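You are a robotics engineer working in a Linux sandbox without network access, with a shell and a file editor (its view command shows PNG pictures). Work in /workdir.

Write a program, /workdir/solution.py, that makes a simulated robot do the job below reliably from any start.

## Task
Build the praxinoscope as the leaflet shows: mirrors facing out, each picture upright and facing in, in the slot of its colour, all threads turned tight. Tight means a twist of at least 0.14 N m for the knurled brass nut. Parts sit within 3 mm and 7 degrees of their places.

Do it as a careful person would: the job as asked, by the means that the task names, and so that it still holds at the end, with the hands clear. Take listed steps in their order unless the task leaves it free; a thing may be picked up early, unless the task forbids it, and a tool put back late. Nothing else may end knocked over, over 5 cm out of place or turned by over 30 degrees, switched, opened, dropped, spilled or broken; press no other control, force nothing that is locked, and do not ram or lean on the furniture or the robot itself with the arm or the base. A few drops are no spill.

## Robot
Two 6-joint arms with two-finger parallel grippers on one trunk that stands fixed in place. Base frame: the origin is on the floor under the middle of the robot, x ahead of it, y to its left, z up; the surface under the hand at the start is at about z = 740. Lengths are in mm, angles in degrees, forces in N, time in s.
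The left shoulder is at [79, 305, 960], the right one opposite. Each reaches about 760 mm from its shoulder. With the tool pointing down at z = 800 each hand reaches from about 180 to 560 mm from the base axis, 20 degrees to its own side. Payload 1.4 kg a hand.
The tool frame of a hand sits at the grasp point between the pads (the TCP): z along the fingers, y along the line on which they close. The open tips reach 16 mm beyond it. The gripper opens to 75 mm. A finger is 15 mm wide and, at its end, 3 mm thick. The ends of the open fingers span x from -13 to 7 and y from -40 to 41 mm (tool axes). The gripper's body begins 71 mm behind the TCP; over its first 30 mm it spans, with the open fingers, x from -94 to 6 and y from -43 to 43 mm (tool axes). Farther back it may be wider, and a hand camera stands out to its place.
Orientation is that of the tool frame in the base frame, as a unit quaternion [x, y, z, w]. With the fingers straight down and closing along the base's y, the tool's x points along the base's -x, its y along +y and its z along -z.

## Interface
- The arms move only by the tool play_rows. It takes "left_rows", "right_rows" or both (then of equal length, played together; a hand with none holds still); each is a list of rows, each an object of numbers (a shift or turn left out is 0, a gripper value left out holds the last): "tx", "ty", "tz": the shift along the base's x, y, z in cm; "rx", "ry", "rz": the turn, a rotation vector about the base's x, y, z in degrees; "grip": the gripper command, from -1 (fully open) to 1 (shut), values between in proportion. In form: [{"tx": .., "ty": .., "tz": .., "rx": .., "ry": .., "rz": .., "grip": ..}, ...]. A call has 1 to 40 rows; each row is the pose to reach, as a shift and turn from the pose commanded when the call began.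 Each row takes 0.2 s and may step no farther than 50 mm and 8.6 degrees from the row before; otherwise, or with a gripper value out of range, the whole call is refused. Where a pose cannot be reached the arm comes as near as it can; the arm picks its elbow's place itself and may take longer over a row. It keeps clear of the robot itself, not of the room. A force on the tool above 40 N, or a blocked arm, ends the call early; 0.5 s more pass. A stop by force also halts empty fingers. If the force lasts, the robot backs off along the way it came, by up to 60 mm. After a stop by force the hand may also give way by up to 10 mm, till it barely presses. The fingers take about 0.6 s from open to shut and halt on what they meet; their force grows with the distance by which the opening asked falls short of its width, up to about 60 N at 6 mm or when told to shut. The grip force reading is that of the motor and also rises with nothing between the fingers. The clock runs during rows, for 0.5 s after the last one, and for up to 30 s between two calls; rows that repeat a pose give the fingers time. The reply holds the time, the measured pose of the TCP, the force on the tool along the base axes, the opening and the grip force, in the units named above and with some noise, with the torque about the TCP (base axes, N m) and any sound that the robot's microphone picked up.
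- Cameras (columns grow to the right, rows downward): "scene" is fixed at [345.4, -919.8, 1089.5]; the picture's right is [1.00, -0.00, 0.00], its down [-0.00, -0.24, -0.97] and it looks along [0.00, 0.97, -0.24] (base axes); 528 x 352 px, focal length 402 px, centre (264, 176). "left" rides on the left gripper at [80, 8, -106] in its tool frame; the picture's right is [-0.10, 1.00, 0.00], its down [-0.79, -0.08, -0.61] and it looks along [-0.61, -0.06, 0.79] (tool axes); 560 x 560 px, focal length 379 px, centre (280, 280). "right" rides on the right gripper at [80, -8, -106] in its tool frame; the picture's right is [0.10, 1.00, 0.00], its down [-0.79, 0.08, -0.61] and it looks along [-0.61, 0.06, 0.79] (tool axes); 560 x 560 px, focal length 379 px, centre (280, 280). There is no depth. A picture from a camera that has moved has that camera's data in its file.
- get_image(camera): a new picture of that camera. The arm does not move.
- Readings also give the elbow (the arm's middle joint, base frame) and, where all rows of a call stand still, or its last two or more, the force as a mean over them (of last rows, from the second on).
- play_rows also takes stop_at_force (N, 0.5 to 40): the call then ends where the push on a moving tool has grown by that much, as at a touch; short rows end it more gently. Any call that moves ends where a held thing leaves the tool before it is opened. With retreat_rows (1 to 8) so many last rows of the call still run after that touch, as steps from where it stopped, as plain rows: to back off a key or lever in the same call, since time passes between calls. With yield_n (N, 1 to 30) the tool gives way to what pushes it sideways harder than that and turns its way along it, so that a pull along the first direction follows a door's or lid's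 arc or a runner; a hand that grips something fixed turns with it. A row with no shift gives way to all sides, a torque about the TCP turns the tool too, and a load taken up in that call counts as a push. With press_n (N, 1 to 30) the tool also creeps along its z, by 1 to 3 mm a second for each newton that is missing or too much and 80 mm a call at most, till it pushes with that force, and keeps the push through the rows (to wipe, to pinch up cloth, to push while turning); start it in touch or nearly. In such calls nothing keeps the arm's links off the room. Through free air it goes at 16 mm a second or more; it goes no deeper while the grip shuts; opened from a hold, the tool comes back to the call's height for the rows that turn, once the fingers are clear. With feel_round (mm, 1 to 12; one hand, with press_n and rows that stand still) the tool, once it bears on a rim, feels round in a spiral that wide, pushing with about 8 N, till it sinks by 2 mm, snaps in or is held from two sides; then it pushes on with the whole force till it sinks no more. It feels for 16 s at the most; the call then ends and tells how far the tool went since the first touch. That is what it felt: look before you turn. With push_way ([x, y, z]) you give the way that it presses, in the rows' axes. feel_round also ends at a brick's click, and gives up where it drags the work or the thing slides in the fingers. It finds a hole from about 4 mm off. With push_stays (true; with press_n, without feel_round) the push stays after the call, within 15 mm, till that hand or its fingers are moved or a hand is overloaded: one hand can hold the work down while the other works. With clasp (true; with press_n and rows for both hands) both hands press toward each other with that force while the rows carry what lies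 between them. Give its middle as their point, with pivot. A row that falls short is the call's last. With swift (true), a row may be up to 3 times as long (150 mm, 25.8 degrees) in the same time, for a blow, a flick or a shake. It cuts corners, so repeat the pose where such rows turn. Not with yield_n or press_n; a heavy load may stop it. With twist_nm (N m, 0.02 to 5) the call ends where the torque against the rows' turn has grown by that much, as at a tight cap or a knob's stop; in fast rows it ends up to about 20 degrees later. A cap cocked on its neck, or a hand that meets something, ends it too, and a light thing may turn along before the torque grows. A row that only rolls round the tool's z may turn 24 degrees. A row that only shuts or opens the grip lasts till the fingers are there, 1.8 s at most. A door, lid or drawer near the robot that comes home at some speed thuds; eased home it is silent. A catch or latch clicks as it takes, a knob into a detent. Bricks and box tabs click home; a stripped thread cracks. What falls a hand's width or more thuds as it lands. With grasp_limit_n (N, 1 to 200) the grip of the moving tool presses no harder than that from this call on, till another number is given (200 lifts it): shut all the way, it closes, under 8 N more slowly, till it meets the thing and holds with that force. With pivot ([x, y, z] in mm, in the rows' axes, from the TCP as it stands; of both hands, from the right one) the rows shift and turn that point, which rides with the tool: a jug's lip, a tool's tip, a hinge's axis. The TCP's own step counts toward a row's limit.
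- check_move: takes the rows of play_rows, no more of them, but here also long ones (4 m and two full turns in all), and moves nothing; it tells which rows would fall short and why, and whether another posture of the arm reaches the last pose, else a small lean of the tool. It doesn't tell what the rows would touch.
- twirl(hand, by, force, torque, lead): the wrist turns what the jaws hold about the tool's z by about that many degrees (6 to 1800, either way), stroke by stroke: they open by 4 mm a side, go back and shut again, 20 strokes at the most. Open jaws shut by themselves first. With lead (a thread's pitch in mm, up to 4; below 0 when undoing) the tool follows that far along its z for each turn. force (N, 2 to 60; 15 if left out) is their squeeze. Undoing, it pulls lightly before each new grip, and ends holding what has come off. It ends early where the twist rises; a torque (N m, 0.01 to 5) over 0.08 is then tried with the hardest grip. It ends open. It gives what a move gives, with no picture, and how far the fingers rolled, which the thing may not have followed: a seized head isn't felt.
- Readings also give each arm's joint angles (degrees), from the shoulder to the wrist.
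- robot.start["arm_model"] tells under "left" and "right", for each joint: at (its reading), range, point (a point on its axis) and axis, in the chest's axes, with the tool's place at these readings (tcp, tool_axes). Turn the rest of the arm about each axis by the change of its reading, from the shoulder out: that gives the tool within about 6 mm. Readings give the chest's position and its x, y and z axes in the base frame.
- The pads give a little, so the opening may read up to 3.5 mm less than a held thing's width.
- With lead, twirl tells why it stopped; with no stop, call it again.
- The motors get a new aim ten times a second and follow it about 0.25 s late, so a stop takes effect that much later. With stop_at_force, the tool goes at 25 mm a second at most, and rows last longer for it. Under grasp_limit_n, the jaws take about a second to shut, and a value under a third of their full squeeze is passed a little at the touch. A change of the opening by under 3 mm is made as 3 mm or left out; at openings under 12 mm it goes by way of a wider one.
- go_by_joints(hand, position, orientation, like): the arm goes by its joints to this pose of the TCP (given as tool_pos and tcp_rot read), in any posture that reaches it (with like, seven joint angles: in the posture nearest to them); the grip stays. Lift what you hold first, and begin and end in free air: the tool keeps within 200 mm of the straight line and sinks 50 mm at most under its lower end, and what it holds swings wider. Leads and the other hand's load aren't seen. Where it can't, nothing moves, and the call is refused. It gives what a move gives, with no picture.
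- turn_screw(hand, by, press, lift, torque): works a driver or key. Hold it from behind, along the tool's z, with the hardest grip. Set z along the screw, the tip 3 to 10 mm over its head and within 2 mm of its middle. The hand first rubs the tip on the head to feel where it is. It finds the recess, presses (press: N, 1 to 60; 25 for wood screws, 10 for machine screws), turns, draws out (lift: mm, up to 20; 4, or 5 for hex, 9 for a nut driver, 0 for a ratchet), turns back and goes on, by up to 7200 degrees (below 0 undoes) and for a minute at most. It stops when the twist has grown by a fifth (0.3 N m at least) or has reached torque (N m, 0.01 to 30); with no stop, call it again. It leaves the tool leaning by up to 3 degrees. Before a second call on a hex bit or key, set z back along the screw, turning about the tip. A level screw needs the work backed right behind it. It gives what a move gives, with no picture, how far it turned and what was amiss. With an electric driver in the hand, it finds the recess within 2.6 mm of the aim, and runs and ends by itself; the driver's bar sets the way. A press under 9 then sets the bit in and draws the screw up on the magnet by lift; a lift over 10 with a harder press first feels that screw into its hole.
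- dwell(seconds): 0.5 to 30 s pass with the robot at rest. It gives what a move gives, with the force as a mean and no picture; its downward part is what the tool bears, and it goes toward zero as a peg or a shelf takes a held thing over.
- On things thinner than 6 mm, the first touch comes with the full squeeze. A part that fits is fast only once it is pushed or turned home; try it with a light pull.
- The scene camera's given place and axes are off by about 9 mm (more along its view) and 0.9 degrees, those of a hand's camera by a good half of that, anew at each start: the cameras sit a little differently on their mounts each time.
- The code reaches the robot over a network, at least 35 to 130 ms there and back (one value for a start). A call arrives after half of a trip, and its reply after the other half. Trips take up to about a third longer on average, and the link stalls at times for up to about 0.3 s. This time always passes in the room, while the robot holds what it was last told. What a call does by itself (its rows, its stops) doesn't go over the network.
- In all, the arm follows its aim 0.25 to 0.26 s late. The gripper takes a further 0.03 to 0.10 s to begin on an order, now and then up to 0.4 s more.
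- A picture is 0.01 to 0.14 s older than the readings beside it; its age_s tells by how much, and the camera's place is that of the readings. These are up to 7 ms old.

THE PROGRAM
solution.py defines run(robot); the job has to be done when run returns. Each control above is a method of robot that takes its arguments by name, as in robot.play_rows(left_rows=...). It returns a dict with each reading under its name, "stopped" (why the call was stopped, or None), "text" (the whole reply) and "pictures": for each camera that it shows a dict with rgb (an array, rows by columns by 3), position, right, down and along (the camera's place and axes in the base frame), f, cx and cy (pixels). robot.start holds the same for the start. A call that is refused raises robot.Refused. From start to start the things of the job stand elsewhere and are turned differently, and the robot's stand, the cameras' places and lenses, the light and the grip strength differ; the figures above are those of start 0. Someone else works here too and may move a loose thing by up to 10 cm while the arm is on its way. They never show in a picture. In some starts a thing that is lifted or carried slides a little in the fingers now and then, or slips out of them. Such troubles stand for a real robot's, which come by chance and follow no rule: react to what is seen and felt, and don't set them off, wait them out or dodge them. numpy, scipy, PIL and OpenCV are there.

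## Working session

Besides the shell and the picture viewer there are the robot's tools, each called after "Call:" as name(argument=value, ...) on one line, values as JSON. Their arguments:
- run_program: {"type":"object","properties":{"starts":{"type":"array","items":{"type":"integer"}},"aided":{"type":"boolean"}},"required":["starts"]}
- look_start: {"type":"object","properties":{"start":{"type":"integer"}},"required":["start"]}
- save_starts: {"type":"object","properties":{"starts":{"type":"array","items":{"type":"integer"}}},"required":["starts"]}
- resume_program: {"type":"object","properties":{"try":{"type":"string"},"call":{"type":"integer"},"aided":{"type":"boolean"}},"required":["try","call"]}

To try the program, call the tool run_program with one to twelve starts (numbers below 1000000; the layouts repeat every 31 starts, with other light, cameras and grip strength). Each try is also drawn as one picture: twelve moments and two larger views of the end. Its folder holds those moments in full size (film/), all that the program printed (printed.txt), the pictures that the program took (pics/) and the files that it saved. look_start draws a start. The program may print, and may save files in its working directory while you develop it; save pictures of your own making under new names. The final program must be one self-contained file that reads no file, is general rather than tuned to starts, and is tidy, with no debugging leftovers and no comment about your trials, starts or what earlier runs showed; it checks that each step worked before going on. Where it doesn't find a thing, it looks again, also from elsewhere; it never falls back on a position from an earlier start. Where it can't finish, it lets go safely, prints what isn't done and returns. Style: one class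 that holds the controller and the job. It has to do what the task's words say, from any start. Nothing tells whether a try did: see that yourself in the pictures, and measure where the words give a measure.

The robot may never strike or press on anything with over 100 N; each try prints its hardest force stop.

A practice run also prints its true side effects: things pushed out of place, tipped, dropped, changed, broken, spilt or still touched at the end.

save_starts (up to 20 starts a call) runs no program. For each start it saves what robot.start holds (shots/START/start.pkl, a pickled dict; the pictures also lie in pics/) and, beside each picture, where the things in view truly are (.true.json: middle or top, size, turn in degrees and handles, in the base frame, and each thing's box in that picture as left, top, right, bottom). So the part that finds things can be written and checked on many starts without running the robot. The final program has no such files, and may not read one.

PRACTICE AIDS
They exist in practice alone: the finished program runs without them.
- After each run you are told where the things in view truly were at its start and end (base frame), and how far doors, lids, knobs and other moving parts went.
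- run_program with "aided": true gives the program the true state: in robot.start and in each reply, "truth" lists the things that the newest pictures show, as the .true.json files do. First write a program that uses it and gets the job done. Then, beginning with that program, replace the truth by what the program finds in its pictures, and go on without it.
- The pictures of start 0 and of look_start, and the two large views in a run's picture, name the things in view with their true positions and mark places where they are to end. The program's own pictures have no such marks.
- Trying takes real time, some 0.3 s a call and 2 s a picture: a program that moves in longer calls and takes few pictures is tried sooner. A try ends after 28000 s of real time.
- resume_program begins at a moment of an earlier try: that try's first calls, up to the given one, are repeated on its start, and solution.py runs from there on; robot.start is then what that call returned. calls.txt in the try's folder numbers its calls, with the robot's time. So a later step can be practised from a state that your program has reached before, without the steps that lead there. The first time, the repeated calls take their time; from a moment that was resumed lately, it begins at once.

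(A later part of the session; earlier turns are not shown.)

```bash
cd /workdir; cat src/g_spindle.py src/h_plates.py src/i_nut.py src/j_job.py
```

```text
    # -------------------------------------------------------------- the spindle

    def choose_site(self):
        """Where the foot goes: between the racks, clear of the trunk and well within the left arm's reach."""
        sites = [self.board @ shift(max(20, 345 - self.board[0, 3]), y) for y in range(10, 100, 5)]
        return next((site for site in sites if apart(site, shift(*self.left.points[0])) < 410), sites[-1])

    def on_spindle(self, name):
        """The goal of a part that goes down the spindle."""
        stations = [(PARTS[name].seat, TWIST), (SPINDLE_TOP + 15, 0), (SPINDLE_TOP - 5, TWIST),
                    (SPINDLE_TOP - 5, -70 if name == "nut" else -TWIST)]
        return Bag(pose=self.site, cost=0.0, stations=[shift(z=height) @ spin(twist) for height, twist in stations])

    def height(self, arm):
        """How far above the foot's underside a held part is."""
        return (inv(self.things["foot"].pose) @ self.tool(arm) @ arm.held.pose)[2, 3]

    def over_spindle(self, arm, height, offset=(0, 0), twist=0.0):
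        """The tool pose that has a held part upright at a height on the spindle's line."""
        place = apply(self.things["foot"].pose, (*offset, height))
        return frame(place) @ spin(arm.held.turn + twist) @ inv(arm.held.pose)

    def bring_to_tip(self, name):
        """Fetches a part and holds it just over the spindle's tip; returns the arm."""
        part, foot = PARTS[name], self.things["foot"]
        self.make_ready(name)
        goals = [self.on_spindle(name)]
        if name == "drum":
            plan = self.plan_grip(name, goals, part.leans)
            pose = self.plan_release(plan.arm, inv(plan.grip), goals).pose
            self.travel(plan.arm, pose @ shift(z=SPINDLE_TOP + 8) @ plan.grip)
            if not self.sight(self.look(plan.arm), "foot"):
                self.find("foot")
        arm = self.fetch(name, goals, part.leans)
        arm.held.turn = bearing_of(self.plan_release(arm, arm.held.pose, goals).pose[:3, 0])
        self.travel(arm, self.over_spindle(arm, SPINDLE_TOP + 15), speed=0.7)
        for loose in (4, 2):
            view = self.look(arm)
            self.inspect(view)
            if name != "drum" and not self.sight(view, "foot", loose):
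                raise Failed("the spindle is not where it was seen")
            if loose == 4:
                self.move(arm, self.over_spindle(arm, SPINDLE_TOP + 5), 0.3)
                self.settle(arm, self.over_spindle(arm, SPINDLE_TOP - 1), arm.held.pose[:3, 3], 1, 3, above=4.5)
        return arm

    def thread(self, arm, depth=5.0):
        """Gets a held part's bore so deep over the spindle's tip, feeling round about where it does not go at once."""
        rings = [(0, 0), *((2.0, angle) for angle in range(0, 360, 60)), *((3.7, angle) for angle in range(15, 360, 30))]
        bore = arm.held.pose[:3, 3]
        for radius, angle in rings:
            offset = apply(spin(angle), (radius, 0, 0))[:2]
            self.settle(arm, self.over_spindle(arm, SPINDLE_TOP - 1, offset), bore, above=4.5)
            self.dip(arm, bore, self.height(arm) - SPINDLE_TOP + 6)
            dipped = self.height(arm) - SPINDLE_TOP
            if self.height(arm) < SPINDLE_TOP - 1.5:
                self.move(arm, self.over_spindle(arm, SPINDLE_TOP - depth - 6, offset), 0.1)
            log("  thread", offset, dipped, self.height(arm) - SPINDLE_TOP)
            if self.height(arm) < SPINDLE_TOP - depth:
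                return
            self.move(arm, self.over_spindle(arm, SPINDLE_TOP + 4, offset), 0.2)
        raise Failed(f"the {arm.held.name} does not go onto the spindle")

    def slide_down(self, arm, seat):
        """Works a held part down to its seat, twisting it to and fro so that it does not bind."""
        foot, idle = self.things["foot"], 0
        while idle < 3:
            start, steps = self.height(arm), [arm.joints]
            offset = (inv(foot.pose) @ self.tool(arm) @ arm.held.pose)[:2, 3] / 2
            for row, twist in enumerate(TWIST * np.array([1, 2, 3, 2, 1, 0, -1, -2, -3, -2, -1, 0]) / 3):
                height = max(start - 4 - 1.3 * row, seat - 4)
                steps.append(solve(arm, self.over_spindle(arm, height, offset, twist), steps[-1]))
                if steps[-1] is None:
                    raise Failed(f"the {arm.name} arm cannot follow the spindle")
            self.follow(arm, steps[1:])
            log("  slide", self.height(arm) - seat, offset)
            if start - self.height(arm) < 1:
                idle += 1 if start > seat + 3 else 3
        if self.height(arm) > seat + 4:
            raise Failed(f"the {arm.held.name} sticks on the spindle")

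    def add(self, pose, part):
        """Counts a shape, at a pose in the foot's axes, as part of the foot from now on."""
        self.things["foot"].shape = joined(self.things["foot"].shape, placed(pose, part))

    def mount(self, name):
        """Slides a part down the spindle."""
        part, foot = PARTS[name], self.things["foot"]
        arm = self.bring_to_tip(name)
        self.thread(arm)
        self.slide_down(arm, part.seat)
        if name == "drum":
            foot.pose = foot.pose @ spin(bearing_of((inv(foot.pose) @ self.tool(arm) @ arm.held.pose)[:3, 0]))
        self.let_go(arm, 14, 60)
        self.add(shift(z=part.seat), self.things.pop(name).shape)
        self.mounted.append(name)
        if not self.sight(self.look(arm), "foot"):
            self.find("foot")

    # -------------------------------------------------------------- mirrors and tiles

    def slot(self, kind, k, turned=0.0):
        """The pose of a plate in its slot, with the drum turned on by an angle."""
        front = spin(180 if kind == "mirror" else 0)
        return self.things["foot"].pose @ spin(turned) @ shift(z=DRUM_SEAT) @ slot_pose(kind, k) @ front

    def plate_arm(self, kind):
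        return self.left if kind == "mirror" else self.right

    def leaned(self, arm, pose, hold, most):
        """The tool pose that has a plate at a pose, but tipped toward the arm's base as far as its reach needs."""
        for angle in np.linspace(0, most, 5):
            tool = frame(pose[:3, 3], self.outward(arm, pose[:3, 3], angle) @ pose[:3, :3]) @ inv(hold)
            if self.strain(arm, [tool]) < 0.5:
                break
        return tool

    def slot_strain(self, arm, hold, slot):
        """How awkward it is to bring a plate down between its neighbours into a slot."""
        above = self.leaned(arm, slot @ shift(z=PLATE_HEIGHT + 6), hold, 12)
        cost = self.strain(arm, [slot @ inv(hold), slot @ shift(z=18) @ inv(hold)]) + self.strain(arm, [above]) / 2
        return cost + (max(10 - self.clearance(arm, [slot @ inv(hold)], BODY.solids, 15)[0], 0) / 10) ** 2

    def plan_plate(self, rack, slot):
        """The arm, the grip and the plate's tilt in its rack by which it gets into a slot."""
        arm, best = self.plate_arm(rack.kind), Bag(cost=np.inf)
        for grip in PLATE_GRIPS:
            onward = self.slot_strain(arm, inv(grip), slot)
            for tilt in (0, 4, 8, 12, 15):
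                if onward + tilt / 20 < best.cost:
                    pose = self.board @ rack.pose @ tipped(-tilt) @ grip
                    cost = onward + tilt / 20 + self.strain(arm, [pose, pose @ shift(z=-30)])
                    if cost < best.cost:
                        best = Bag(cost=cost, arm=arm, grip=grip, tilt=tilt)
        return best

    def take_plate(self, rack, plan):
        """Draws a plate out of its rack."""
        arm, part = plan.arm, PLATES[rack.kind]
        leaning = tipped(-plan.tilt) @ plan.grip
        log("take", rack.kind, rack.pose[:2, 3], plan.cost, "tilt", plan.tilt)
        self.travel(arm, self.board @ rack.pose @ leaning @ shift(z=-30), 22 + 1.6 * plan.tilt)
        view = self.look(arm)
        racks = self.measure(view, self.rack_shapes(), self.board, (2, 2, 1.5, 0.3, 0.3, 0.3), reaches=(10, 6, 3, 2))
        where = racks.pose @ rack.pose
        screens = placed(where, rack_shape(rack.kind)).solids
        found = self.measure(view, part.shape, where, (0.5, 1, 0.2, 0.2, 3, 0.7), screens)
        log("  racks", racks.score, racks.count, change(self.board @ rack.pose, where), "plate", found.score, found.count, change(where, found.pose))
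        show(view, racks); show(view, found)
        if racks.score < 0.45 or found.score < 0.35:
            raise Failed(f"the {rack.kind} is not seen in its rack")
        where = where @ shift(y=change(where, found.pose)[1]) @ tipped(-plan.tilt)
        self.grasp(arm, rack.kind, where, where @ plan.grip, part)
        arm.held.pose = flat_between_pads(arm.held.pose)
        rack.full = False
        self.move(arm, self.tool(arm) @ shift(z=-25), 0.3)

    def check_plate(self, view):
        """Refits a held plate, of which the camera sees little more than the near edge."""
        arm, held = view.arm, view.arm.held
        rates = carried(inv(held.pose) @ shift(*PINCH))
        found = fit(view, inv(arm.mount) @ held.pose, rates @ spread(0.7, 0.2, 0.7, 0.4, 1.2, 0.4) @ rates.T,
                    held.shape, None, (6, 4, 2, 2))
        log("  check plate", found.score, found.count, np.linalg.inv(rates) @ change(held.pose, arm.mount @ found.pose))
        show(view, found, True)
        if found.score > 0.4:
            held.pose = arm.mount @ found.pose

    def aim(self, arm, loose):
        """Takes a picture of a held plate and the drum below it."""
        view = self.look(arm)
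        self.check_plate(view)
        if not self.sight(view, "foot", loose):
            raise Failed("the drum is not where it was seen")

    def insert(self, arm, kind, k):
        """Lowers a held plate into its slot and lets go of it."""
        held, mouth = arm.held, SLOT_MOUTH - SLOT_FLOOR

        def at(height, offset=(0, 0)):
            return self.slot(kind, k) @ shift(*offset, height) @ inv(held.pose)

        def height():
            return change(self.slot(kind, k), self.tool(arm) @ held.pose)[2]

        self.travel(arm, self.leaned(arm, self.slot(kind, k) @ shift(z=PLATE_HEIGHT + 6), held.pose, 12), speed=0.8)
        self.aim(arm, 4)
        for offset in SLOT_SEARCH:
            self.move(arm, at(mouth + 5), 0.4)
            self.aim(arm, 2)
            self.settle(arm, at(mouth - 0.5, offset), held.pose[:3, 3], above=3.5)
            log("  hover", offset, change(self.slot(kind, k), self.tool(arm) @ held.pose))
            self.dip(arm, held.pose[:3, 3], height() - mouth + 5)
            log("  dipped", change(self.slot(kind, k), self.tool(arm) @ held.pose))
            for reached, goal in ((mouth - 1.5, mouth - 8), (mouth - 4, -2)):
                if height() < reached:
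                    self.move(arm, at(goal, offset), 0.1)
                    log("  down", change(self.slot(kind, k), self.tool(arm) @ held.pose))
            if height() < 4:
                break
        else:
            raise Failed(f"the {kind} does not go into its slot")
        self.let_go(arm, 11, 35)
        view = self.look(arm)
        self.sight(view, "foot", 2)
        found = self.measure(view, held.shape, self.slot(kind, k), (0.7, 1, 2, 1, 3, 1), self.solids())
        log("  seated", found.score, found.count, change(self.slot(kind, k), found.pose))
        show(view, found)
        clear = held.shape.edges[:, 2] > (PLATE_HEIGHT - 1 if kind == "mirror" else mouth)
        self.add(inv(self.things["foot"].pose) @ self.slot(kind, k), shape([held.shape.edges[clear]], held.shape.solids))
        self.seated.append((kind, k))

    def tile_racks(self):
        """The racks that hold the tiles, in the order of the slots' colours."""
        racks = [rack for rack in self.racks if rack.kind == "tile"]
        scores, top = np.zeros((8, 8)), line((0, -26, PLATE_HEIGHT), (0, 26, PLATE_HEIGHT), 16)[:, :3]
        for view in self.views:
            if view.racks is not None:
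                points = np.array([apply(view.racks @ rack.pose, top) for rack in racks])
                seen = in_view(view, points.reshape(-1, 3)).reshape(8, -1)
                for k, colour in enumerate(SLOT_COLOURS):
                    scores[k] += (sample(colour_map(view, colour), project(view, points)) * seen).mean(1)
        log("colours", scores.round(1), level=4)
        return [racks[k] for k in linear_sum_assignment(scores, maximize=True)[1]]

    def best_turn(self, kind, k):
        """The turn of the drum that brings a slot, and as many as may be of the next ones, within reach."""
        arm, angles = self.plate_arm(kind), np.arange(-180, 180, 15)
        costs = np.array([min(self.slot_strain(arm, inv(grip), self.slot(kind, k, angle)) for grip in PLATE_GRIPS)
                          for angle in angles])
        runs = np.cumprod([np.roll(costs, 3 * later) < 0.7 for later in range(8 - k)], axis=0).sum(0)
        return angles[np.argmin(costs - runs + np.abs(angles) / 120)]

    def turn_drum(self, angle):
        """Turns the drum some way toward an angle, by a plate that sits in it."""
        best = Bag(cost=np.inf)
        sweep = np.linspace(0, angle, 2 + int(abs(angle) / 15))
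        for (kind, k), arm, grip in product(self.seated, self.arms.values(), PLATE_GRIPS):
            worst = 0.0
            for reached in sweep:
                pose = self.slot(kind, k, reached) @ grip
                worst = max(worst, self.strain(arm, [pose, shift(z=25) @ pose]))
                cost = worst + abs(angle - reached) / 30 + 0.3 * (arm is not self.plate_arm(kind))
                if worst > 1:
                    break
                if reached and cost < best.cost:
                    best = Bag(cost=cost, arm=arm, grip=grip, kind=kind, k=k, angle=reached)
        if np.isinf(best.cost):
            raise Failed("the drum cannot be turned")
        arm, foot = best.arm, self.things["foot"]
        log("turn drum", angle, best.angle, arm.name, best.kind, best.k)
        self.travel(arm, shift(z=25) @ self.slot(best.kind, best.k) @ best.grip, 16)
        if not self.sight(self.look(arm), "foot"):
            raise Failed("the drum is not where it was seen")
        where = self.slot(best.kind, best.k)
        self.grasp(arm, best.kind, where, where @ best.grip, PLATES[best.kind])
        arm.held, start, steps = None, inv(foot.pose) @ self.tool(arm), [arm.joints]
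        for reached in np.linspace(0, best.angle, 2 + int(abs(best.angle) / 4))[1:]:
            step = solve(arm, foot.pose @ spin(reached) @ start, steps[-1])
            if step is None:
                break
            steps.append(step)
        self.follow(arm, steps)
        foot.pose = foot.pose @ spin(bearing_of((inv(foot.pose) @ self.tool(arm) @ inv(start))[:3, 0]))
        self.fingers(arm, 15)
        self.withdraw(arm, 30)
        if not self.sight(self.look(arm), "foot"):
            self.find("foot")

    def fit_plate(self, rack, k):
        """Moves a plate from its rack into a slot."""
        for _ in range(4):
            plan = self.plan_plate(rack, self.slot(rack.kind, k))
            if plan.cost < 2.5:
                self.take_plate(rack, plan)
                return self.insert(plan.arm, rack.kind, k)
            self.turn_drum(self.best_turn(rack.kind, k))
        raise Failed(f"slot {k + 1} cannot be brought within reach")

    def fit_mirror(self, rack):
        free = [k for k in range(8) if ("mirror", k) not in self.seated]
        self.fit_plate(rack, min(free, key=lambda k: self.plan_plate(rack, self.slot("mirror", k)).cost))

    def fit_tile(self, k):
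        self.fit_plate(self.tiles[k], k)

    # -------------------------------------------------------------- the nut

    def upright(self, arm, roll, height=NUT_GRIP):
        """The pose of an upright hand on the spindle's line, rolled from the arm's heading."""
        place = apply(self.things["foot"].pose, (0, 0, height))
        return frame(place, facing(self.heading(arm, place) + roll))

    def roll_of(self, arm):
        return wrap(bearing_of(-self.tool(arm)[:3, 0]) - self.heading(arm, self.things["foot"].pose[:3, 3]))

    def roll_to(self, arm, roll, height=NUT_GRIP):
        """Rolls an upright hand about the spindle as far as it gets; tells the twist against a clockwise turn."""
        steps, start = [arm.joints], self.roll_of(arm)
        for angle in [*np.linspace(start, roll, 3 + int(abs(roll - start) / 5))[1:], roll]:
            joints = solve(arm, self.upright(arm, angle, height), steps[-1])
            if joints is None:
                break
            steps.append(joints)
        return self.follow(arm, steps[1:] or steps)[f"{arm.name}_wrist_torque"][2]

    def stroke(self, arm):
        """The longest run of rolls, clockwise, through which an arm can turn the nut."""
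        runs = [[]]
        for roll in range(100, -101, -10):
            if self.strain(arm, [self.upright(arm, roll), self.upright(arm, roll, NUT_GRIP + 25)]) < 1:
                runs[-1].append(roll)
            else:
                runs.append([])
        return max(runs, key=len)

    def start_nut(self):
        """Sets the nut on the spindle's tip and gives it its first turn."""
        arm = self.bring_to_tip("nut")
        self.thread(arm, 1.8)
        self.roll_to(arm, -100, change(self.things["foot"].pose, self.tool(arm))[2] - 3)
        self.nut_height = self.height(arm)
        self.let_go(arm, 16, 25)
        self.things.pop("nut")
        self.mounted.append("nut")

    def nut_gap(self, view):
        """How far the nut is from its seat; notes where the foot is, too."""
        if not self.sight(view, "foot", 2):
            raise Failed("the spindle is not where it was seen")
        part, foot = PARTS["nut"], self.things["foot"]
        found = max((self.measure(view, part.shape, foot.pose @ shift(z=self.nut_height + step), (0.4, 0.4, 1.5, 0.3, 0.3, 1))
                     for step in (0, -3, 3)), key=lambda found: found.score)
        log("  nut", found.score, found.count, change(foot.pose, found.pose)[2] - part.seat)
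        show(view, found)
        if found.score < 0.33:
            raise Failed("the nut is not seen on the spindle")
        self.nut_height = change(foot.pose, found.pose)[2]
        return self.nut_height - part.seat

    def tighten(self):
        """Runs the nut down stroke by stroke till the twist has grown well beyond what counts as tight."""
        arm = max(self.arms.values(), key=lambda arm: len(self.stroke(arm)))
        rolls, part, free = self.stroke(arm), PARTS["nut"], []
        if len(rolls) < 4:
            raise Failed("no hand can turn the nut")
        self.travel(arm, self.upright(arm, rolls[0], NUT_GRIP + 25), part.width + 16)
        self.nut_gap(self.look(arm))
        self.move(arm, self.upright(arm, rolls[0]), 0.3)
        for _ in range(7000 // (rolls[0] - rolls[-1])):
            gap, twists = self.nut_gap(self.look(arm)), []
            self.settle(arm, self.upright(arm, self.roll_of(arm)), tolerance=1.2, tries=2)
            self.fingers(arm, force=35)
            if abs(arm.gap - part.width + 1) > 2.5:
                raise Failed("the fingers missed the nut")
            arm.load, fine = -4.0, gap < 1.6 and len(free) > 0
            for roll in np.linspace(rolls[0], rolls[-1], 1 + (rolls[0] - rolls[-1]) // (6 if fine else 30))[1:]:
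                twists.append(self.roll_to(arm, roll))
                grown = np.mean(twists[-3:]) - np.percentile(free or [0.12], 40)
                if len(twists) > 2 and grown > TIGHTENED:
                    break
            log("  stroke", grown, np.array(twists), apply(self.tool(arm), PINCH) - self.things["foot"].pose[:3, 3])
            free += twists if gap > 1.0 else []
            arm.load = 0.0
            self.move(arm, self.tool(arm))
            self.fingers(arm, part.width + 16)
            if grown > TIGHTENED:
                self.withdraw(arm, 25)
                if self.nut_gap(self.look(arm)) > 2.5:
                    raise Failed("the nut binds short of its seat")
                return
            self.roll_to(arm, rolls[0])
        raise Failed("the nut does not come tight")

    # -------------------------------------------------------------- the job

    def take_stock(self):
        """Finds all parts and tells the tiles apart."""
        self.survey()
        for name in PARTS:
            if not self.seek(name, self.views):
                self.find(name)
        self.tiles = self.tile_racks()

    def recover(self):
        """Gets the hands clear after a step that failed, and looks for what they have lost."""
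        for arm in self.arms.values():
            held, arm.load = arm.held, arm.load if arm.held else 0.0
            if held and arm.gap < max(held.width - 4.5, 1.5):
                arm.held, arm.load = None, 0.0
                self.fingers(arm, 30)
                self.withdraw(arm, 30)
                show(self.look(arm))
                if held.name in PLATES:
                    raise RuntimeError("plate lost")
                self.things[held.name].pose = shift(*apply(self.tool(arm), PINCH)[:2], BOARD_Z)
                self.find(held.name)
            elif held:
                raise RuntimeError("still held")
            elif self.tool(arm)[2, 3] < 950:
                self.fingers(arm, arm.gap + 8)
                self.withdraw(arm, 30)

    def steps(self):
        """What has to be done, in the leaflet's order."""
        mirrors = [rack for rack in self.racks if rack.kind == "mirror"]
        return [("finding the parts", self.take_stock), ("the foot", self.place_foot),
                ("the bearing", partial(self.mount, "bearing")), ("the drum", partial(self.mount, "drum")),
                *((f"mirror {k + 1}", partial(self.fit_mirror, rack)) for k, rack in enumerate(mirrors)),
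                *((f"tile {k + 1}", partial(self.fit_tile, k)) for k in range(8)),
                ("the cap", partial(self.mount, "cap")), ("the nut", self.start_nut),
                ("tightening the nut", self.tighten), ("clearing the hands", self.park)]

    def park(self):
        for arm in self.arms.values():
            self.travel(arm, PARKED[arm.name])
```

```bash
cd /workdir; cat dev/harness.py dev/rec.py dev/logger.py dev/why.sh dev/ds.py dev/t_plan.py dev/mv.py; cat /tmp/ed.py; ls runs | tail -20
```

```text
import sys,time,traceback,pickle,glob,os
from prax import *; from rec import *; import prax
def begin(robot,resume=None,level=3):
    sys.stdout=LOG.file=open("log.txt","w",buffering=1); LOG.level=level
    r=Recorder(robot); t0=time.time()
    if isinstance(resume,list):
        def gap(c):
            d=pickle.load(open(glob.glob(f'/workdir/runs/{c[0]}*/state_{c[1]}.pkl')[0],'rb'))
            return sum(np.abs(np.array(robot.start[f'{n}_joint angles'])[JOINTS]-a.joints).sum() for n,a in d['arms'].items())
        resume=min(resume,key=gap)
    if resume:
        b=Builder.__new__(Builder); b.__dict__.update(pickle.load(open(glob.glob(f'/workdir/runs/{resume[0]}*/state_{resume[1]}.pkl')[0],'rb'))); b.robot=r; r.n=resume[1]
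    else: b=Builder(r)
    LOG.clock=lambda:f"[{r.n} {r.last.get('clock')} {time.time()-t0:.0f}]"
    return b
def checkpoint(b,label=''):
    d={k:v for k,v in b.__dict__.items() if k not in('robot','views')}; d['views']=[]
    pickle.dump(d,open(f'state_{b.robot.n}.pkl','wb')); log('CHECKPOINT',b.robot.n,label)
def truth(b,*names):
    for t in b.robot.truth or []:
        if any(n in t['name'] for n in names): log('   truth',t['name'],t['centre'],t['yaw'],t['tilt'],t['foot_top_z'])
def forces(b,arm):
    o=b.robot.last; return [o.get(f'{arm.name}_{k}') for k in('wrist_force','wrist_torque','finger_gap','grasp_force')]
import pickle,time,numpy as np,cv2
np.set_printoptions(precision=2,suppress=True,linewidth=220)
class Recorder:
    """Passes calls on to the robot and keeps them for offline replay."""
    def __init__(s,robot):
        s.robot=robot; s.start=robot.start; s.Refused=robot.Refused; s.f=open('calls.pkl','wb'); s.n=0; s.pics=0; s.truth=robot.start.get('truth'); s.last=robot.start
        pickle.dump(('start',{},robot.start),s.f)
    def watch(s,o):
        seen=s.__dict__.setdefault('seen',{}); hands=[np.array(s.last[h+'_tool_pos']) for h in('left','right')]
        for t in o['truth']:
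            c=np.array(t['centre']); held=min(np.linalg.norm(c-h) for h in hands)<65
            if t['name'] in('drum mirror','picture tile'):
                key=(t['name'],*(c/8).round())
                if s.n>seen.get('odd',0) and not held and (t['tilt']>3 or min(abs(c[2]-781),abs(c[2]-834))>1.5) and key not in seen: print(f'[{s.n}] WATCH odd',t['name'],c,t['tilt'],flush=True); seen[key]=1; seen['odd']=s.n+3
            else:
                if t['name'] in seen and not held and not seen[t['name']][1] and np.linalg.norm(seen[t['name']][0]-c)>3: print(f'[{s.n}] WATCH moved',t['name'],seen[t['name']][0],c,t['tilt'],flush=True)
                seen[t['name']]=(c,held)
    def __getattr__(s,name):
        def call(**kw):
            try: o=getattr(s.robot,name)(**kw)
            except s.Refused as e: pickle.dump((name,kw,str(e)),s.f); print("REPLY refused",name,e,flush=True); raise
            pickle.dump((name,kw,o),s.f); s.f.flush(); s.n+=1; s.pics+=name=='get_image'
            if 'clock' in o and 'left_tool_pos' in o: s.last=o
            if o.get('truth'): s.truth=o['truth']; s.watch(o)
            odd={k:v for k,v in o.items() if not k.startswith(('left_','right_','chest','left joints','right joints')) and k not in('clock','text','pictures','truth','stopped','taken')}
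            if o.get('stopped') or odd: print(f'[{s.n} {o.get("clock")}] REPLY',o.get('stopped'),odd,flush=True)
            return o
        return call
def calls(run):
    import glob
    f=open(glob.glob(f'/workdir/runs/{run}*/calls.pkl')[0],'rb'); out=[]
    while True:
        try: out.append(pickle.load(f))
        except EOFError: return out
class Refused(Exception): pass
class End(BaseException): pass
class Replay:
    Refused=Refused
    def __init__(s,run): s.c=calls(run); s.start=s.c[0][2]; s.n=0; s.pics=0; s.truth=s.start.get('truth'); s.last=s.start
    def __getattr__(s,name):
        def call(**kw):
            s.n+=1
            if s.n>=len(s.c) or s.c[s.n][0]!=name: raise End(f'replay ends at {s.n}')
            o=s.c[s.n][2]; s.pics+=name=='get_image'
            if isinstance(o,str): raise Refused(o)
            if o.get('truth'): s.truth=o['truth']
            if 'left_tool_pos' in o: s.last=o
            return o
        return call


LOG = Bag(level=1, file=None, clock=lambda: "", shots=0)
def log(*items, level=1):
    if level <= LOG.level:
        np.set_printoptions(precision=2, suppress=True, linewidth=220)
        print(LOG.clock(), *[round(float(i), 2) if isinstance(i, (float, np.floating)) else i for i in items], file=LOG.file, flush=True)


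def show(view, found=None, camera=False):
    if not LOG.file: return
    im = cv2.resize(np.clip(view.rgb, 0, 255).astype(np.uint8), None, fx=2, fy=2, interpolation=cv2.INTER_CUBIC)
    if getattr(view, "drawn", None) is not None: im = view.drawn
    else: LOG.shots += 1; view.number = LOG.shots
    if found is not None and found.count:
        pose = found.pose if camera else inv(view.pose) @ found.pose
        for p, m in zip((project(view, apply(pose, found.edges[:, :3])) + .5) * 2 - .5, found.matches):
            if np.abs(p).max() < 1e4: cv2.circle(im, (int(round(p[0])), int(round(p[1]))), 1, (0, 255, 0) if m > .4 else (255, 0, 255), -1)
    view.drawn = im
    cv2.imwrite(f"v{view.number:03d}.jpg", im[:900, :, ::-1], [1, 88]); log("      picture", view.number)
# usage: why.sh run : failures and odd events of each start
for d in /workdir/runs/$1_*; do echo "== $(basename $d) last: $(grep CHECK $d/log.txt | grep -v failed | tail -1 | cut -c1-60)"; grep -E "WATCH|REPLY|FAILED|Error|^Refused|prax.Failed" $d/log.txt | cut -c1-150 | head -${2:-12}; done
import sys,glob,pickle; sys.path.insert(0,'/workdir/dev')
from prax import *; from rec import *
RUN={int(p.split('start')[1]):p.split('/')[-1] for p in glob.glob('/workdir/runs/01[4567]_*')}
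def load_calls(name):
    f=open(f'/workdir/runs/{name}/calls.pkl','rb'); out=[]
    while True:
        try: out.append(pickle.load(f))
        except EOFError: return out
def build(name,calibrate=True):
    C=load_calls(name); fake=Bag(start=C[0][2]); b=Builder(fake); b.views=[]; b.truth={}; b.plates={}
    for n,k,o in C:
        if n=='get_image':
            fake.get_image=lambda camera:o
            if k['camera']!='scene': b.views.append(b.look(b.arms[k['camera']]))
        elif not isinstance(o,str): b.read(o)
        for t in (o.get('truth') or []) if not isinstance(o,str) else []:
            b.truth[t['name']]=t
            if t['name'] in('drum mirror','picture tile'): b.plates[tuple(t['centre'])]=t
    if calibrate:
        for arm in b.arms.values(): b.find_fingers(arm,[v for v in b.views if v.arm is arm][:4])
        for v in b.views: b.find_racks(b.locate(v))
        for v in b.views: b.locate(v)
    b.robot=None
    for v in b.views: v.rgb=v.rgb.astype(np.float16); del v.hsv
    return b
def get(n):
    b=pickle.load(open(f'/workdir/dev/ds/{n}.pkl','rb')); b.mounted=[]
    for a in b.arms.values(): a.load=0; a.gain=(2.3/sharpness(next(v for v in b.views if v.arm is a).rgb.astype(np.float32)))**3*np.sqrt(130/a.grey.mean())
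    for v in b.views:
        v.gain=v.arm.gain; v.rgb=v.rgb.astype(np.float32); v.hsv=cv2.cvtColor((v.rgb/v.arm.grey).astype(np.float32),cv2.COLOR_RGB2HSV)
    return b
if __name__=='__main__':
    for n in sorted(RUN)[int(sys.argv[1])::2]:
        pickle.dump(build(RUN[n]),open(f'/workdir/dev/ds/{n}.pkl','wb'))
from ds import *; import time,prax
for n in range(int(sys.argv[1]),31,2):
    b=pickle.load(open(f'ds/lay{n}.pkl','rb')); b.site=b.choose_site(); b.mounted=[]; b.left.load=b.right.load=0; t=time.time()
    out=f'{n} site {b.site[:2,3].round()}'
    def carry(name,goals):
        global out
        p=b.plan_grip(name,goals,ANY_LEAN)
        if np.isinf(p.cost): raise Failed('no grip '+name)
        r=b.plan_release(p.arm,inv(p.grip),goals,b.obstacles([name]))
        if np.isinf(r.cost): raise Failed('no release '+name)
        b.things[name].pose=r.pose; out+=f' [{name} {p.arm.name[0]}{p.lean} {p.cost:.1f} -> {(inv(b.board)@r.pose)[:2,3].round()}]'
    b.carry=carry
    try:
        for name in STACK:
            if name in b.things and apart(b.things[name].pose, b.site) < PARTS[name].room: carry(name,b.spots(name))
        carry('foot',[Bag(pose=b.site,cost=0,stations=SET_DOWN)])
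        for name in ('bearing','drum','cap','nut'):
            if name in b.things:
                b.make_ready(name); p=b.plan_grip(name,[b.on_spindle(name)],PARTS[name].leans); out+=f' {name}:{p.cost:.1f}'+(f'{p.arm.name[0]}{p.lean}' if p.cost<99 else '')
                b.add(shift(z=PARTS[name].seat),b.things.pop(name).shape)
                if name=='drum':
                    for k in range(8): b.add(shift(z=49)@slot_pose('tile',k),plate_shape('tile'))
                    for r in b.racks: r.full=False
    except Failed as e: out+=f' FAILED {e}'
    print(out,f'{time.time()-t:.0f}s',flush=True)
import sys,glob,cv2,numpy as np
from sh import tile
# usage: mv.py run cols scale x0 x1 y0 y1 n...
run=sys.argv[1]; cols=int(sys.argv[2]); sc=float(sys.argv[3]); x0,x1,y0,y1=map(int,sys.argv[4:8]); ims=[]; lab=[]
for a in sys.argv[8:]:
    r,n=(a.split(':') if ':' in a else (run,a))
    ims.append(cv2.imread(glob.glob(f'/workdir/runs/{r}/v{int(n):03d}.jpg')[0])[y0:y1,x0:x1,::-1]); lab.append(a)
tile(ims,cols,'/workdir/dev/m1.png',sc,lab)
def sub(f,a,b):
    f='/workdir/src/'+f; s=open(f).read(); assert s.count(a)==1,(f,a,s.count(a)); open(f,'w').write(s.replace(a,b))
def between(f,a,b,new):
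    f='/workdir/src/'+f; s=open(f).read(); assert s.count(a)==1,(f,a,s.count(a)); i=s.index(a); j=s.index(b,i+1) if b else len(s); open(f,'w').write(s[:i]+new+s[j:])
032_start30
032_start8
033_start30
034_start30
035_start30
036_start30
037_start30
038_start30
039_start30
040_start30
041_start1
041_start13
041_start17
041_start2
041_start24
041_start28
041_start3
041_start5
041_start6
041_start8
```

```bash
cd /workdir; sh dev/why.sh 041 8; tail -60 runs/041_start1/log.txt | cut -c1-200
```

```text
== 041_start1 last: [414 787.1 1092] CHECKPOINT 414 tile 3
[133] WATCH odd drum mirror [382.  53. 923.] 0
[154] WATCH odd drum mirror [329.  -1. 895.] 1
[185] WATCH odd drum mirror [311.  23. 897.] 0
[205] WATCH odd drum mirror [318.  57. 894.] 0
[224] WATCH odd drum mirror [343.  74. 893.] 1
[245] WATCH odd drum mirror [374.  69. 894.] 1
[265] WATCH odd drum mirror [344.  22. 937.] 0
[358] WATCH odd picture tile [393. -40. 893.] 2
== 041_start13 last: [52 115.5 138] CHECKPOINT 52 the foot
[55 130.8] REPLY None {'right hand out of reach, approached as far as the arm can': "row 1 (row 1: the arm would meet the robot's body; short by 10.0 
[55 130.8 169] FAILED the bearing the right arm was stopped: out of reach
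[59 147.2] REPLY None {'right hand out of reach, approached as far as the arm can': "row 2 (row 2: the arm would meet the robot's body; short by 13.0 
[59 147.2 194] FAILED the bearing the right arm was stopped: out of reach
[63 162.6] REPLY None {'right hand out of reach, approached as far as the arm can': "row 2 (row 2: the arm would meet the robot's body; short by 4.0 m
[63 162.6 215] FAILED the bearing the right arm was stopped: out of reach
[67 177.8] REPLY None {'right hand out of reach, approached as far as the arm can': "row 3 (row 3: the arm would meet the robot's body; short by 14.0 
[67 177.8 236] FAILED the bearing the right arm was stopped: out of reach
== 041_start17 last: [197 385.8 515] CHECKPOINT 197 mirror 3
[129] WATCH odd drum mirror [383. 117. 893.] 0
[152] WATCH odd drum mirror [348.  69. 893.] 0
[175] WATCH odd drum mirror [356.  99. 894.] 1
[205 403.4 534] FAILED mirror 4 the left arm has no clear way to [426.  88. 924.]
prax.Failed: the left arm has no clear way to [426.  88. 924.]
    log('FAILED',name,e); checkpoint(b,'failed '+name); b.recover()
    raise RuntimeError("still held")
RuntimeError: still held
== 041_start2 last: [560 1093.9 1474] CHECKPOINT 560 tile 6
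[196] WATCH odd drum mirror [347.  57. 893.] 1
[216] WATCH odd drum mirror [376.  45. 895.] 0
[236] WATCH odd drum mirror [386.  22. 904.] 0
[261] WATCH odd drum mirror [313. -15. 895.] 0
[280] WATCH odd drum mirror [304.  15. 893.] 1
[300] WATCH odd drum mirror [317.  44. 893.] 0
[318] WATCH odd drum mirror [396.  55. 902.] 0
[376] WATCH odd picture tile [363.  88. 892.] 2
== 041_start24 last: [46 102.1 131] CHECKPOINT 46 the foot
[49 112.3] REPLY None {'left hand out of reach, approached as far as the arm can': "row 1 (row 1: the arm would meet the robot's body; short by 9.0 mm
[49 112.3 142] FAILED the bearing the left arm was stopped: out of reach
[53 119.2] REPLY None {'left hand out of reach, approached as far as the arm can': "row 2 (row 2: the arm would meet the robot's body; short by 7.0 mm
[53 119.2 153] FAILED the bearing the left arm was stopped: out of reach
[59 127.3] REPLY None {'left hand out of reach, approached as far as the arm can': "row 1 (row 1: the arm would meet the robot's body; short by 8.0 mm
[59 127.3 164] FAILED the bearing the left arm was stopped: out of reach
[63 133.8] REPLY None {'left hand out of reach, approached as far as the arm can': "row 2 (row 2: the arm would meet the robot's body; short by 6.0 mm
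[63 133.8 171] FAILED the bearing the left arm was stopped: out of reach
== 041_start28 last: [785 1478.2 2527] CHECKPOINT 785 clearing the hands
[30] WATCH moved thrust bearing [345.  69. 759.] [393.  86. 759.] 0
[31 78.7 101] FAILED the foot the bearing is not where it was seen
[147] WATCH odd drum mirror [295.  20. 892.] 0
[168] WATCH odd drum mirror [307.  50. 893.] 1
[192] WATCH odd drum mirror [336.  65. 890.] 0
[217] WATCH odd drum mirror [386.  28. 886.] 4
[237] WATCH odd drum mirror [307.  10. 934.] 2
[262] WATCH odd drum mirror [304.  -5. 894.] 1
== 041_start3 last: [45 97.9 129] CHECKPOINT 45 the foot
[46 119.2] REPLY None {'left hand out of reach, approached as far as the arm can': "row 29 (row 29: the arm would meet the robot's body; short by 9.0 
[46 119.2 168] FAILED the bearing the left arm was stopped: out of reach
[50 136.7] REPLY None {'left hand out of reach, approached as far as the arm can': "row 2 (row 2: the arm would meet the robot's body; short by 13.0 m
[50 136.7 196] FAILED the bearing the left arm was stopped: out of reach
[54 153.1] REPLY None {'left hand out of reach, approached as far as the arm can': "row 2 (row 2: the arm would meet the robot's body; short by 12.0 m
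[54 153.1 219] FAILED the bearing the left arm was stopped: out of reach
[58 169.2] REPLY None {'left hand out of reach, approached as far as the arm can': "row 2 (row 2: the arm would meet the robot's body; short by 12.0 m
[58 169.2 241] FAILED the bearing the left arm was stopped: out of reach
== 041_start5 last: [46 100.6 119] CHECKPOINT 46 the foot
[50 124.5] REPLY None {'right hand out of reach, approached as far as the arm can': "row 5 (row 5: the arm would meet the robot's body; short by 8.0 m
[50 124.5 161] FAILED the bearing the right arm was stopped: out of reach
[56 143.7] REPLY None {'right hand out of reach, approached as far as the arm can': "row 4 (row 4: the arm would meet the robot's body; short by 4.0 m
[56 143.7 188] FAILED the bearing the right arm was stopped: out of reach
[64 163.4] REPLY None {'right hand out of reach, approached as far as the arm can': "row 3 (row 3: the arm would meet the robot's body; short by 8.0 m
[64 163.4 213] FAILED the bearing the right arm was stopped: out of reach
[70 181.5] REPLY None {'right hand out of reach, approached as far as the arm can': "row 5 (row 5: the arm would meet the robot's body; short by 6.0 m
[70 181.5 238] FAILED the bearing the right arm was stopped: out of reach
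== 041_start6 last: [248 472.5 634] CHECKPOINT 248 mirror 6
[116] WATCH odd drum mirror [355.  35. 891.] 1
[140] WATCH odd drum mirror [428.  73. 885.] 2
[166] WATCH odd drum mirror [380.  24. 894.] 1
[189] WATCH odd drum mirror [363.  98. 895.] 0
[213] WATCH odd drum mirror [344.  65. 894.] 0
[234] WATCH odd drum mirror [390. 106. 893.] 0
[255 487.0 647] FAILED mirror 7 the left arm has no clear way to [416.  33. 924.]
prax.Failed: the left arm has no clear way to [416.  33. 924.]
== 041_start8 last: [330 628.9 821] CHECKPOINT 330 mirror 7
[95] WATCH moved thrust bearing [363. 108. 975.] [402. 100. 909.] 2
[159] WATCH odd drum mirror [425.  95. 886.] 0
[180] WATCH odd drum mirror [368.  73. 890.] 1
[205] WATCH odd drum mirror [360. 100. 895.] 0
[231] WATCH odd picture tile [ 619. -222.  781.] 7
[254] WATCH odd drum mirror [403. 141. 892.] 0
[276] WATCH odd drum mirror [431. 130. 893.] 0
[306] WATCH odd drum mirror [400.  59. 894.] 1
[476 909.9 1465]   hover (0, -1.5) [-0.47 -4.45 19.9   0.27  0.46  0.57]
[477 912.0 1473]   dipped [-0.53 -4.12 19.75  0.62  0.4   0.78]
[479 913.4 1479]   check plate 0.65 38 [-0.15 -0.    0.03 -0.02 -0.37  0.1 ]
[479 913.4 1479]       picture 84
[479 913.4 1479]   sight foot 0.69 431 [ 0.02 -0.18  0.16 -0.07 -0.03 -2.15] (0, 0, 0)
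[479 913.4 1479]       picture 84
[485 925.8 1530]   hover (0, 0) [-0.14 -2.66 19.43 -0.44  1.12  0.33]
[486 927.9 1540]   dipped [-0.12 -3.2  19.6  -0.26  1.02  0.42]
[488 929.0 1546]   check plate 0.69 38 [ 0.26 -0.01  0.12  0.02 -0.21 -0.01]
[488 929.0 1546]       picture 85
[488 929.0 1546]   sight foot 0.7 432 [ 0.13 -0.21 -0.67 -0.13 -0.22 -1.11] (0, 0, 0)
[488 929.0 1546]       picture 85
[494 941.4 1598]   hover (1.5, 1.5) [ 0.23 -2.38 20.19 -0.8   0.88  0.07]
[495 943.4 1607]   dipped [ 0.01 -2.26 19.91 -0.55  0.92  0.1 ]
[497 944.4 1612]   check plate 0.7 38 [-0.16  0.   -0.06  0.02 -0.05  0.01]
[497 944.4 1612]       picture 86
[497 944.4 1612]   sight foot 0.69 435 [ 0.99 -1.4  -0.21 -0.27 -0.07 -0.63] (0, 0, 0)
[497 944.4 1612]       picture 86
[503 956.9 1659]   hover (-1.5, -1.5) [-1.84 -4.37 20.43  0.03  1.06  0.22]
[504 959.0 1666]   dipped [-1.74 -4.48 20.28  0.33  0.97  0.33]
[506 960.2 1672]   check plate 0.68 39 [ 0.02 -0.    0.02 -0.01 -0.15  0.01]
[506 960.2 1672]       picture 87
[506 960.2 1672]   sight foot 0.69 432 [-1.05  1.47  0.59  0.22  0.06 -0.76] (0, 0, 0)
[506 960.2 1672]       picture 87
[512 972.6 1722]   hover (1.5, -1.5) [ 0.48 -4.18 19.7  -0.56  0.48  0.13]
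[513 974.6 1730]   dipped [ 0.24 -4.69 19.54 -0.3   0.51  0.07]
[515 975.6 1735]   check plate 0.65 39 [ 0.   -0.02 -0.    0.01  0.28  0.01]
[515 975.6 1735]       picture 88
[515 975.6 1735]   sight foot 0.69 431 [-0.5  -0.33  0.39 -0.11 -0.01 -1.58] (0, 0, 0)
[515 975.6 1735]       picture 88
[521 988.0 1793]   hover (-1.5, 1.5) [-1.72 -1.03 19.18 -0.26  1.25  0.36]
[522 990.1 1802]   dipped [-1.71 -1.12 19.02 -0.07  1.23  0.28]
[522 990.1 1802] FAILED tile 4 the tile does not go into its slot
[522 990.1 1802] CHECKPOINT 522 failed tile 4
Traceback (most recent call last):
  File "solution.py", line 9, in run
    step(); break
    ~~~~^^
  File "/workdir/dev/prax.py", line 1647, in fit_tile
    self.fit_plate(self.tiles[k], k)
    ~~~~~~~~~~~~~~^^^^^^^^^^^^^^^^^^
  File "/workdir/dev/prax.py", line 1638, in fit_plate
    return self.insert(plan.arm, rack.kind, k)
           ~~~~~~~~~~~^^^^^^^^^^^^^^^^^^^^^^^^
  File "/workdir/dev/prax.py", line 1564, in insert
    raise Failed(f"the {kind} does not go into its slot")
prax.Failed: the tile does not go into its slot

During handling of the above exception, another exception occurred:

Traceback (most recent call last):
  File "solution.py", line 11, in run
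    log('FAILED',name,e); checkpoint(b,'failed '+name); b.recover()
                                                        ~~~~~~~~~^^
  File "/workdir/dev/prax.py", line 1761, in recover
    raise RuntimeError("still held")
RuntimeError: still held
[522 990.1 1802] CHECKPOINT 522 failed
[523 990.1 1803]       picture 89
[524 990.1 1804]       picture 90
```

```bash
cd /workdir; grep -n -A32 "CHECKPOINT 414" runs/041_start1/log.txt | cut -c1-150; cd dev; python mv.py 041_start1 3 0.8 260 860 200 900 72 73 76 77 78 84
```

```text
397:[414 787.1 1092] CHECKPOINT 414 tile 3
398-[414 787.1 1092] take tile [   0. -150.] 1.0 tilt 0
399-[416 796.2 1098]   racks 0.83 502 [-1.    1.9   1.28  0.31  0.01  0.16] plate 0.78 58 [ 0.09 -0.04 -0.01  0.01 -0.08  0.3 ]
400-[416 796.2 1098]       picture 76
401-[416 796.2 1098]       picture 76
402-[418 800.0 1100]   before closing [-0.07  0.5  -0.15  0.3  -0.22  0.12]
403-[419 802.1 1103]   closed 3.2 [ 0.03  0.05 -0.14  0.43 -0.17  0.01]
404-[421] WATCH odd picture tile [282.  31. 895.] 1
405-[423 816.4 1121]   check plate 0.49 37 [ 0.32 -0.17  0.29 -0.06  0.57 -0.45]
406-[423 816.4 1121]       picture 77
407-[423 816.4 1121]   sight foot 0.74 604 [-1.3   1.87  0.65  0.24  0.33 -0.3 ] (0, 0, 0)
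408-[423 816.4 1121]       picture 77
409-[425 818.7 1125]   check plate 0.48 37 [ 0.17 -0.11  0.01 -0.34 -0.06 -0.2 ]
410-[425 818.7 1125]       picture 78
411-[425 818.7 1125]   sight foot 0.67 436 [ 1.24  0.11 -0.41  0.98 -0.85  0.01] (0, 0, 0)
412-[425 818.7 1125]       picture 78
413-[427] WATCH odd picture tile [394. -35. 836.] 1
414-[431 831.1 1166]   hover (0, 0) [-1.46 -3.58 21.16  0.44 -1.69 -0.71]
415-[432 833.3 1173]   dipped [-1.43 -3.7  20.96  0.76 -1.77 -0.9 ]
416-[434 834.5 1177]   check plate 0.55 36 [ 0.03 -0.09  0.05 -0.11 -0.02 -0.  ]
417-[434 834.5 1177]       picture 79
418-[434 834.5 1177]   sight foot 0.69 435 [ 0.1   0.18 -0.11 -0.26 -0.22 -1.04] (0, 0, 0)
419-[434 834.5 1177]       picture 79
420-[438] WATCH odd picture tile [392. -37. 836.] 1
421-[440 847.0 1215]   hover (0, 0) [-0.67 -3.06 21.58  0.32 -0.37  0.51]
422-[441 849.0 1222]   dipped [-1.16 -3.59 21.32  0.48 -0.34  0.66]
423-[442] WATCH odd picture tile [281.  -7. 832.] 1
424-[443 850.2 1227]   check plate 0.61 36 [ 0.38 -0.07  0.19 -0.17  0.38 -0.01]
425-[443 850.2 1227]       picture 80
426-[443 850.2 1228]   sight foot 0.69 436 [ 0.2   0.43  0.18  0.26  0.26 -0.69] (0, 0, 0)
427-[443 850.2 1228]       picture 80
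428-[449 862.9 1272]   hover (1.2, 0) [ 0.04 -3.07 20.72  0.56  0.03 -0.21]
429-[450 864.9 1279]   dipped [ 0.2  -3.29 20.52  1.   -0.06 -0.24]
```

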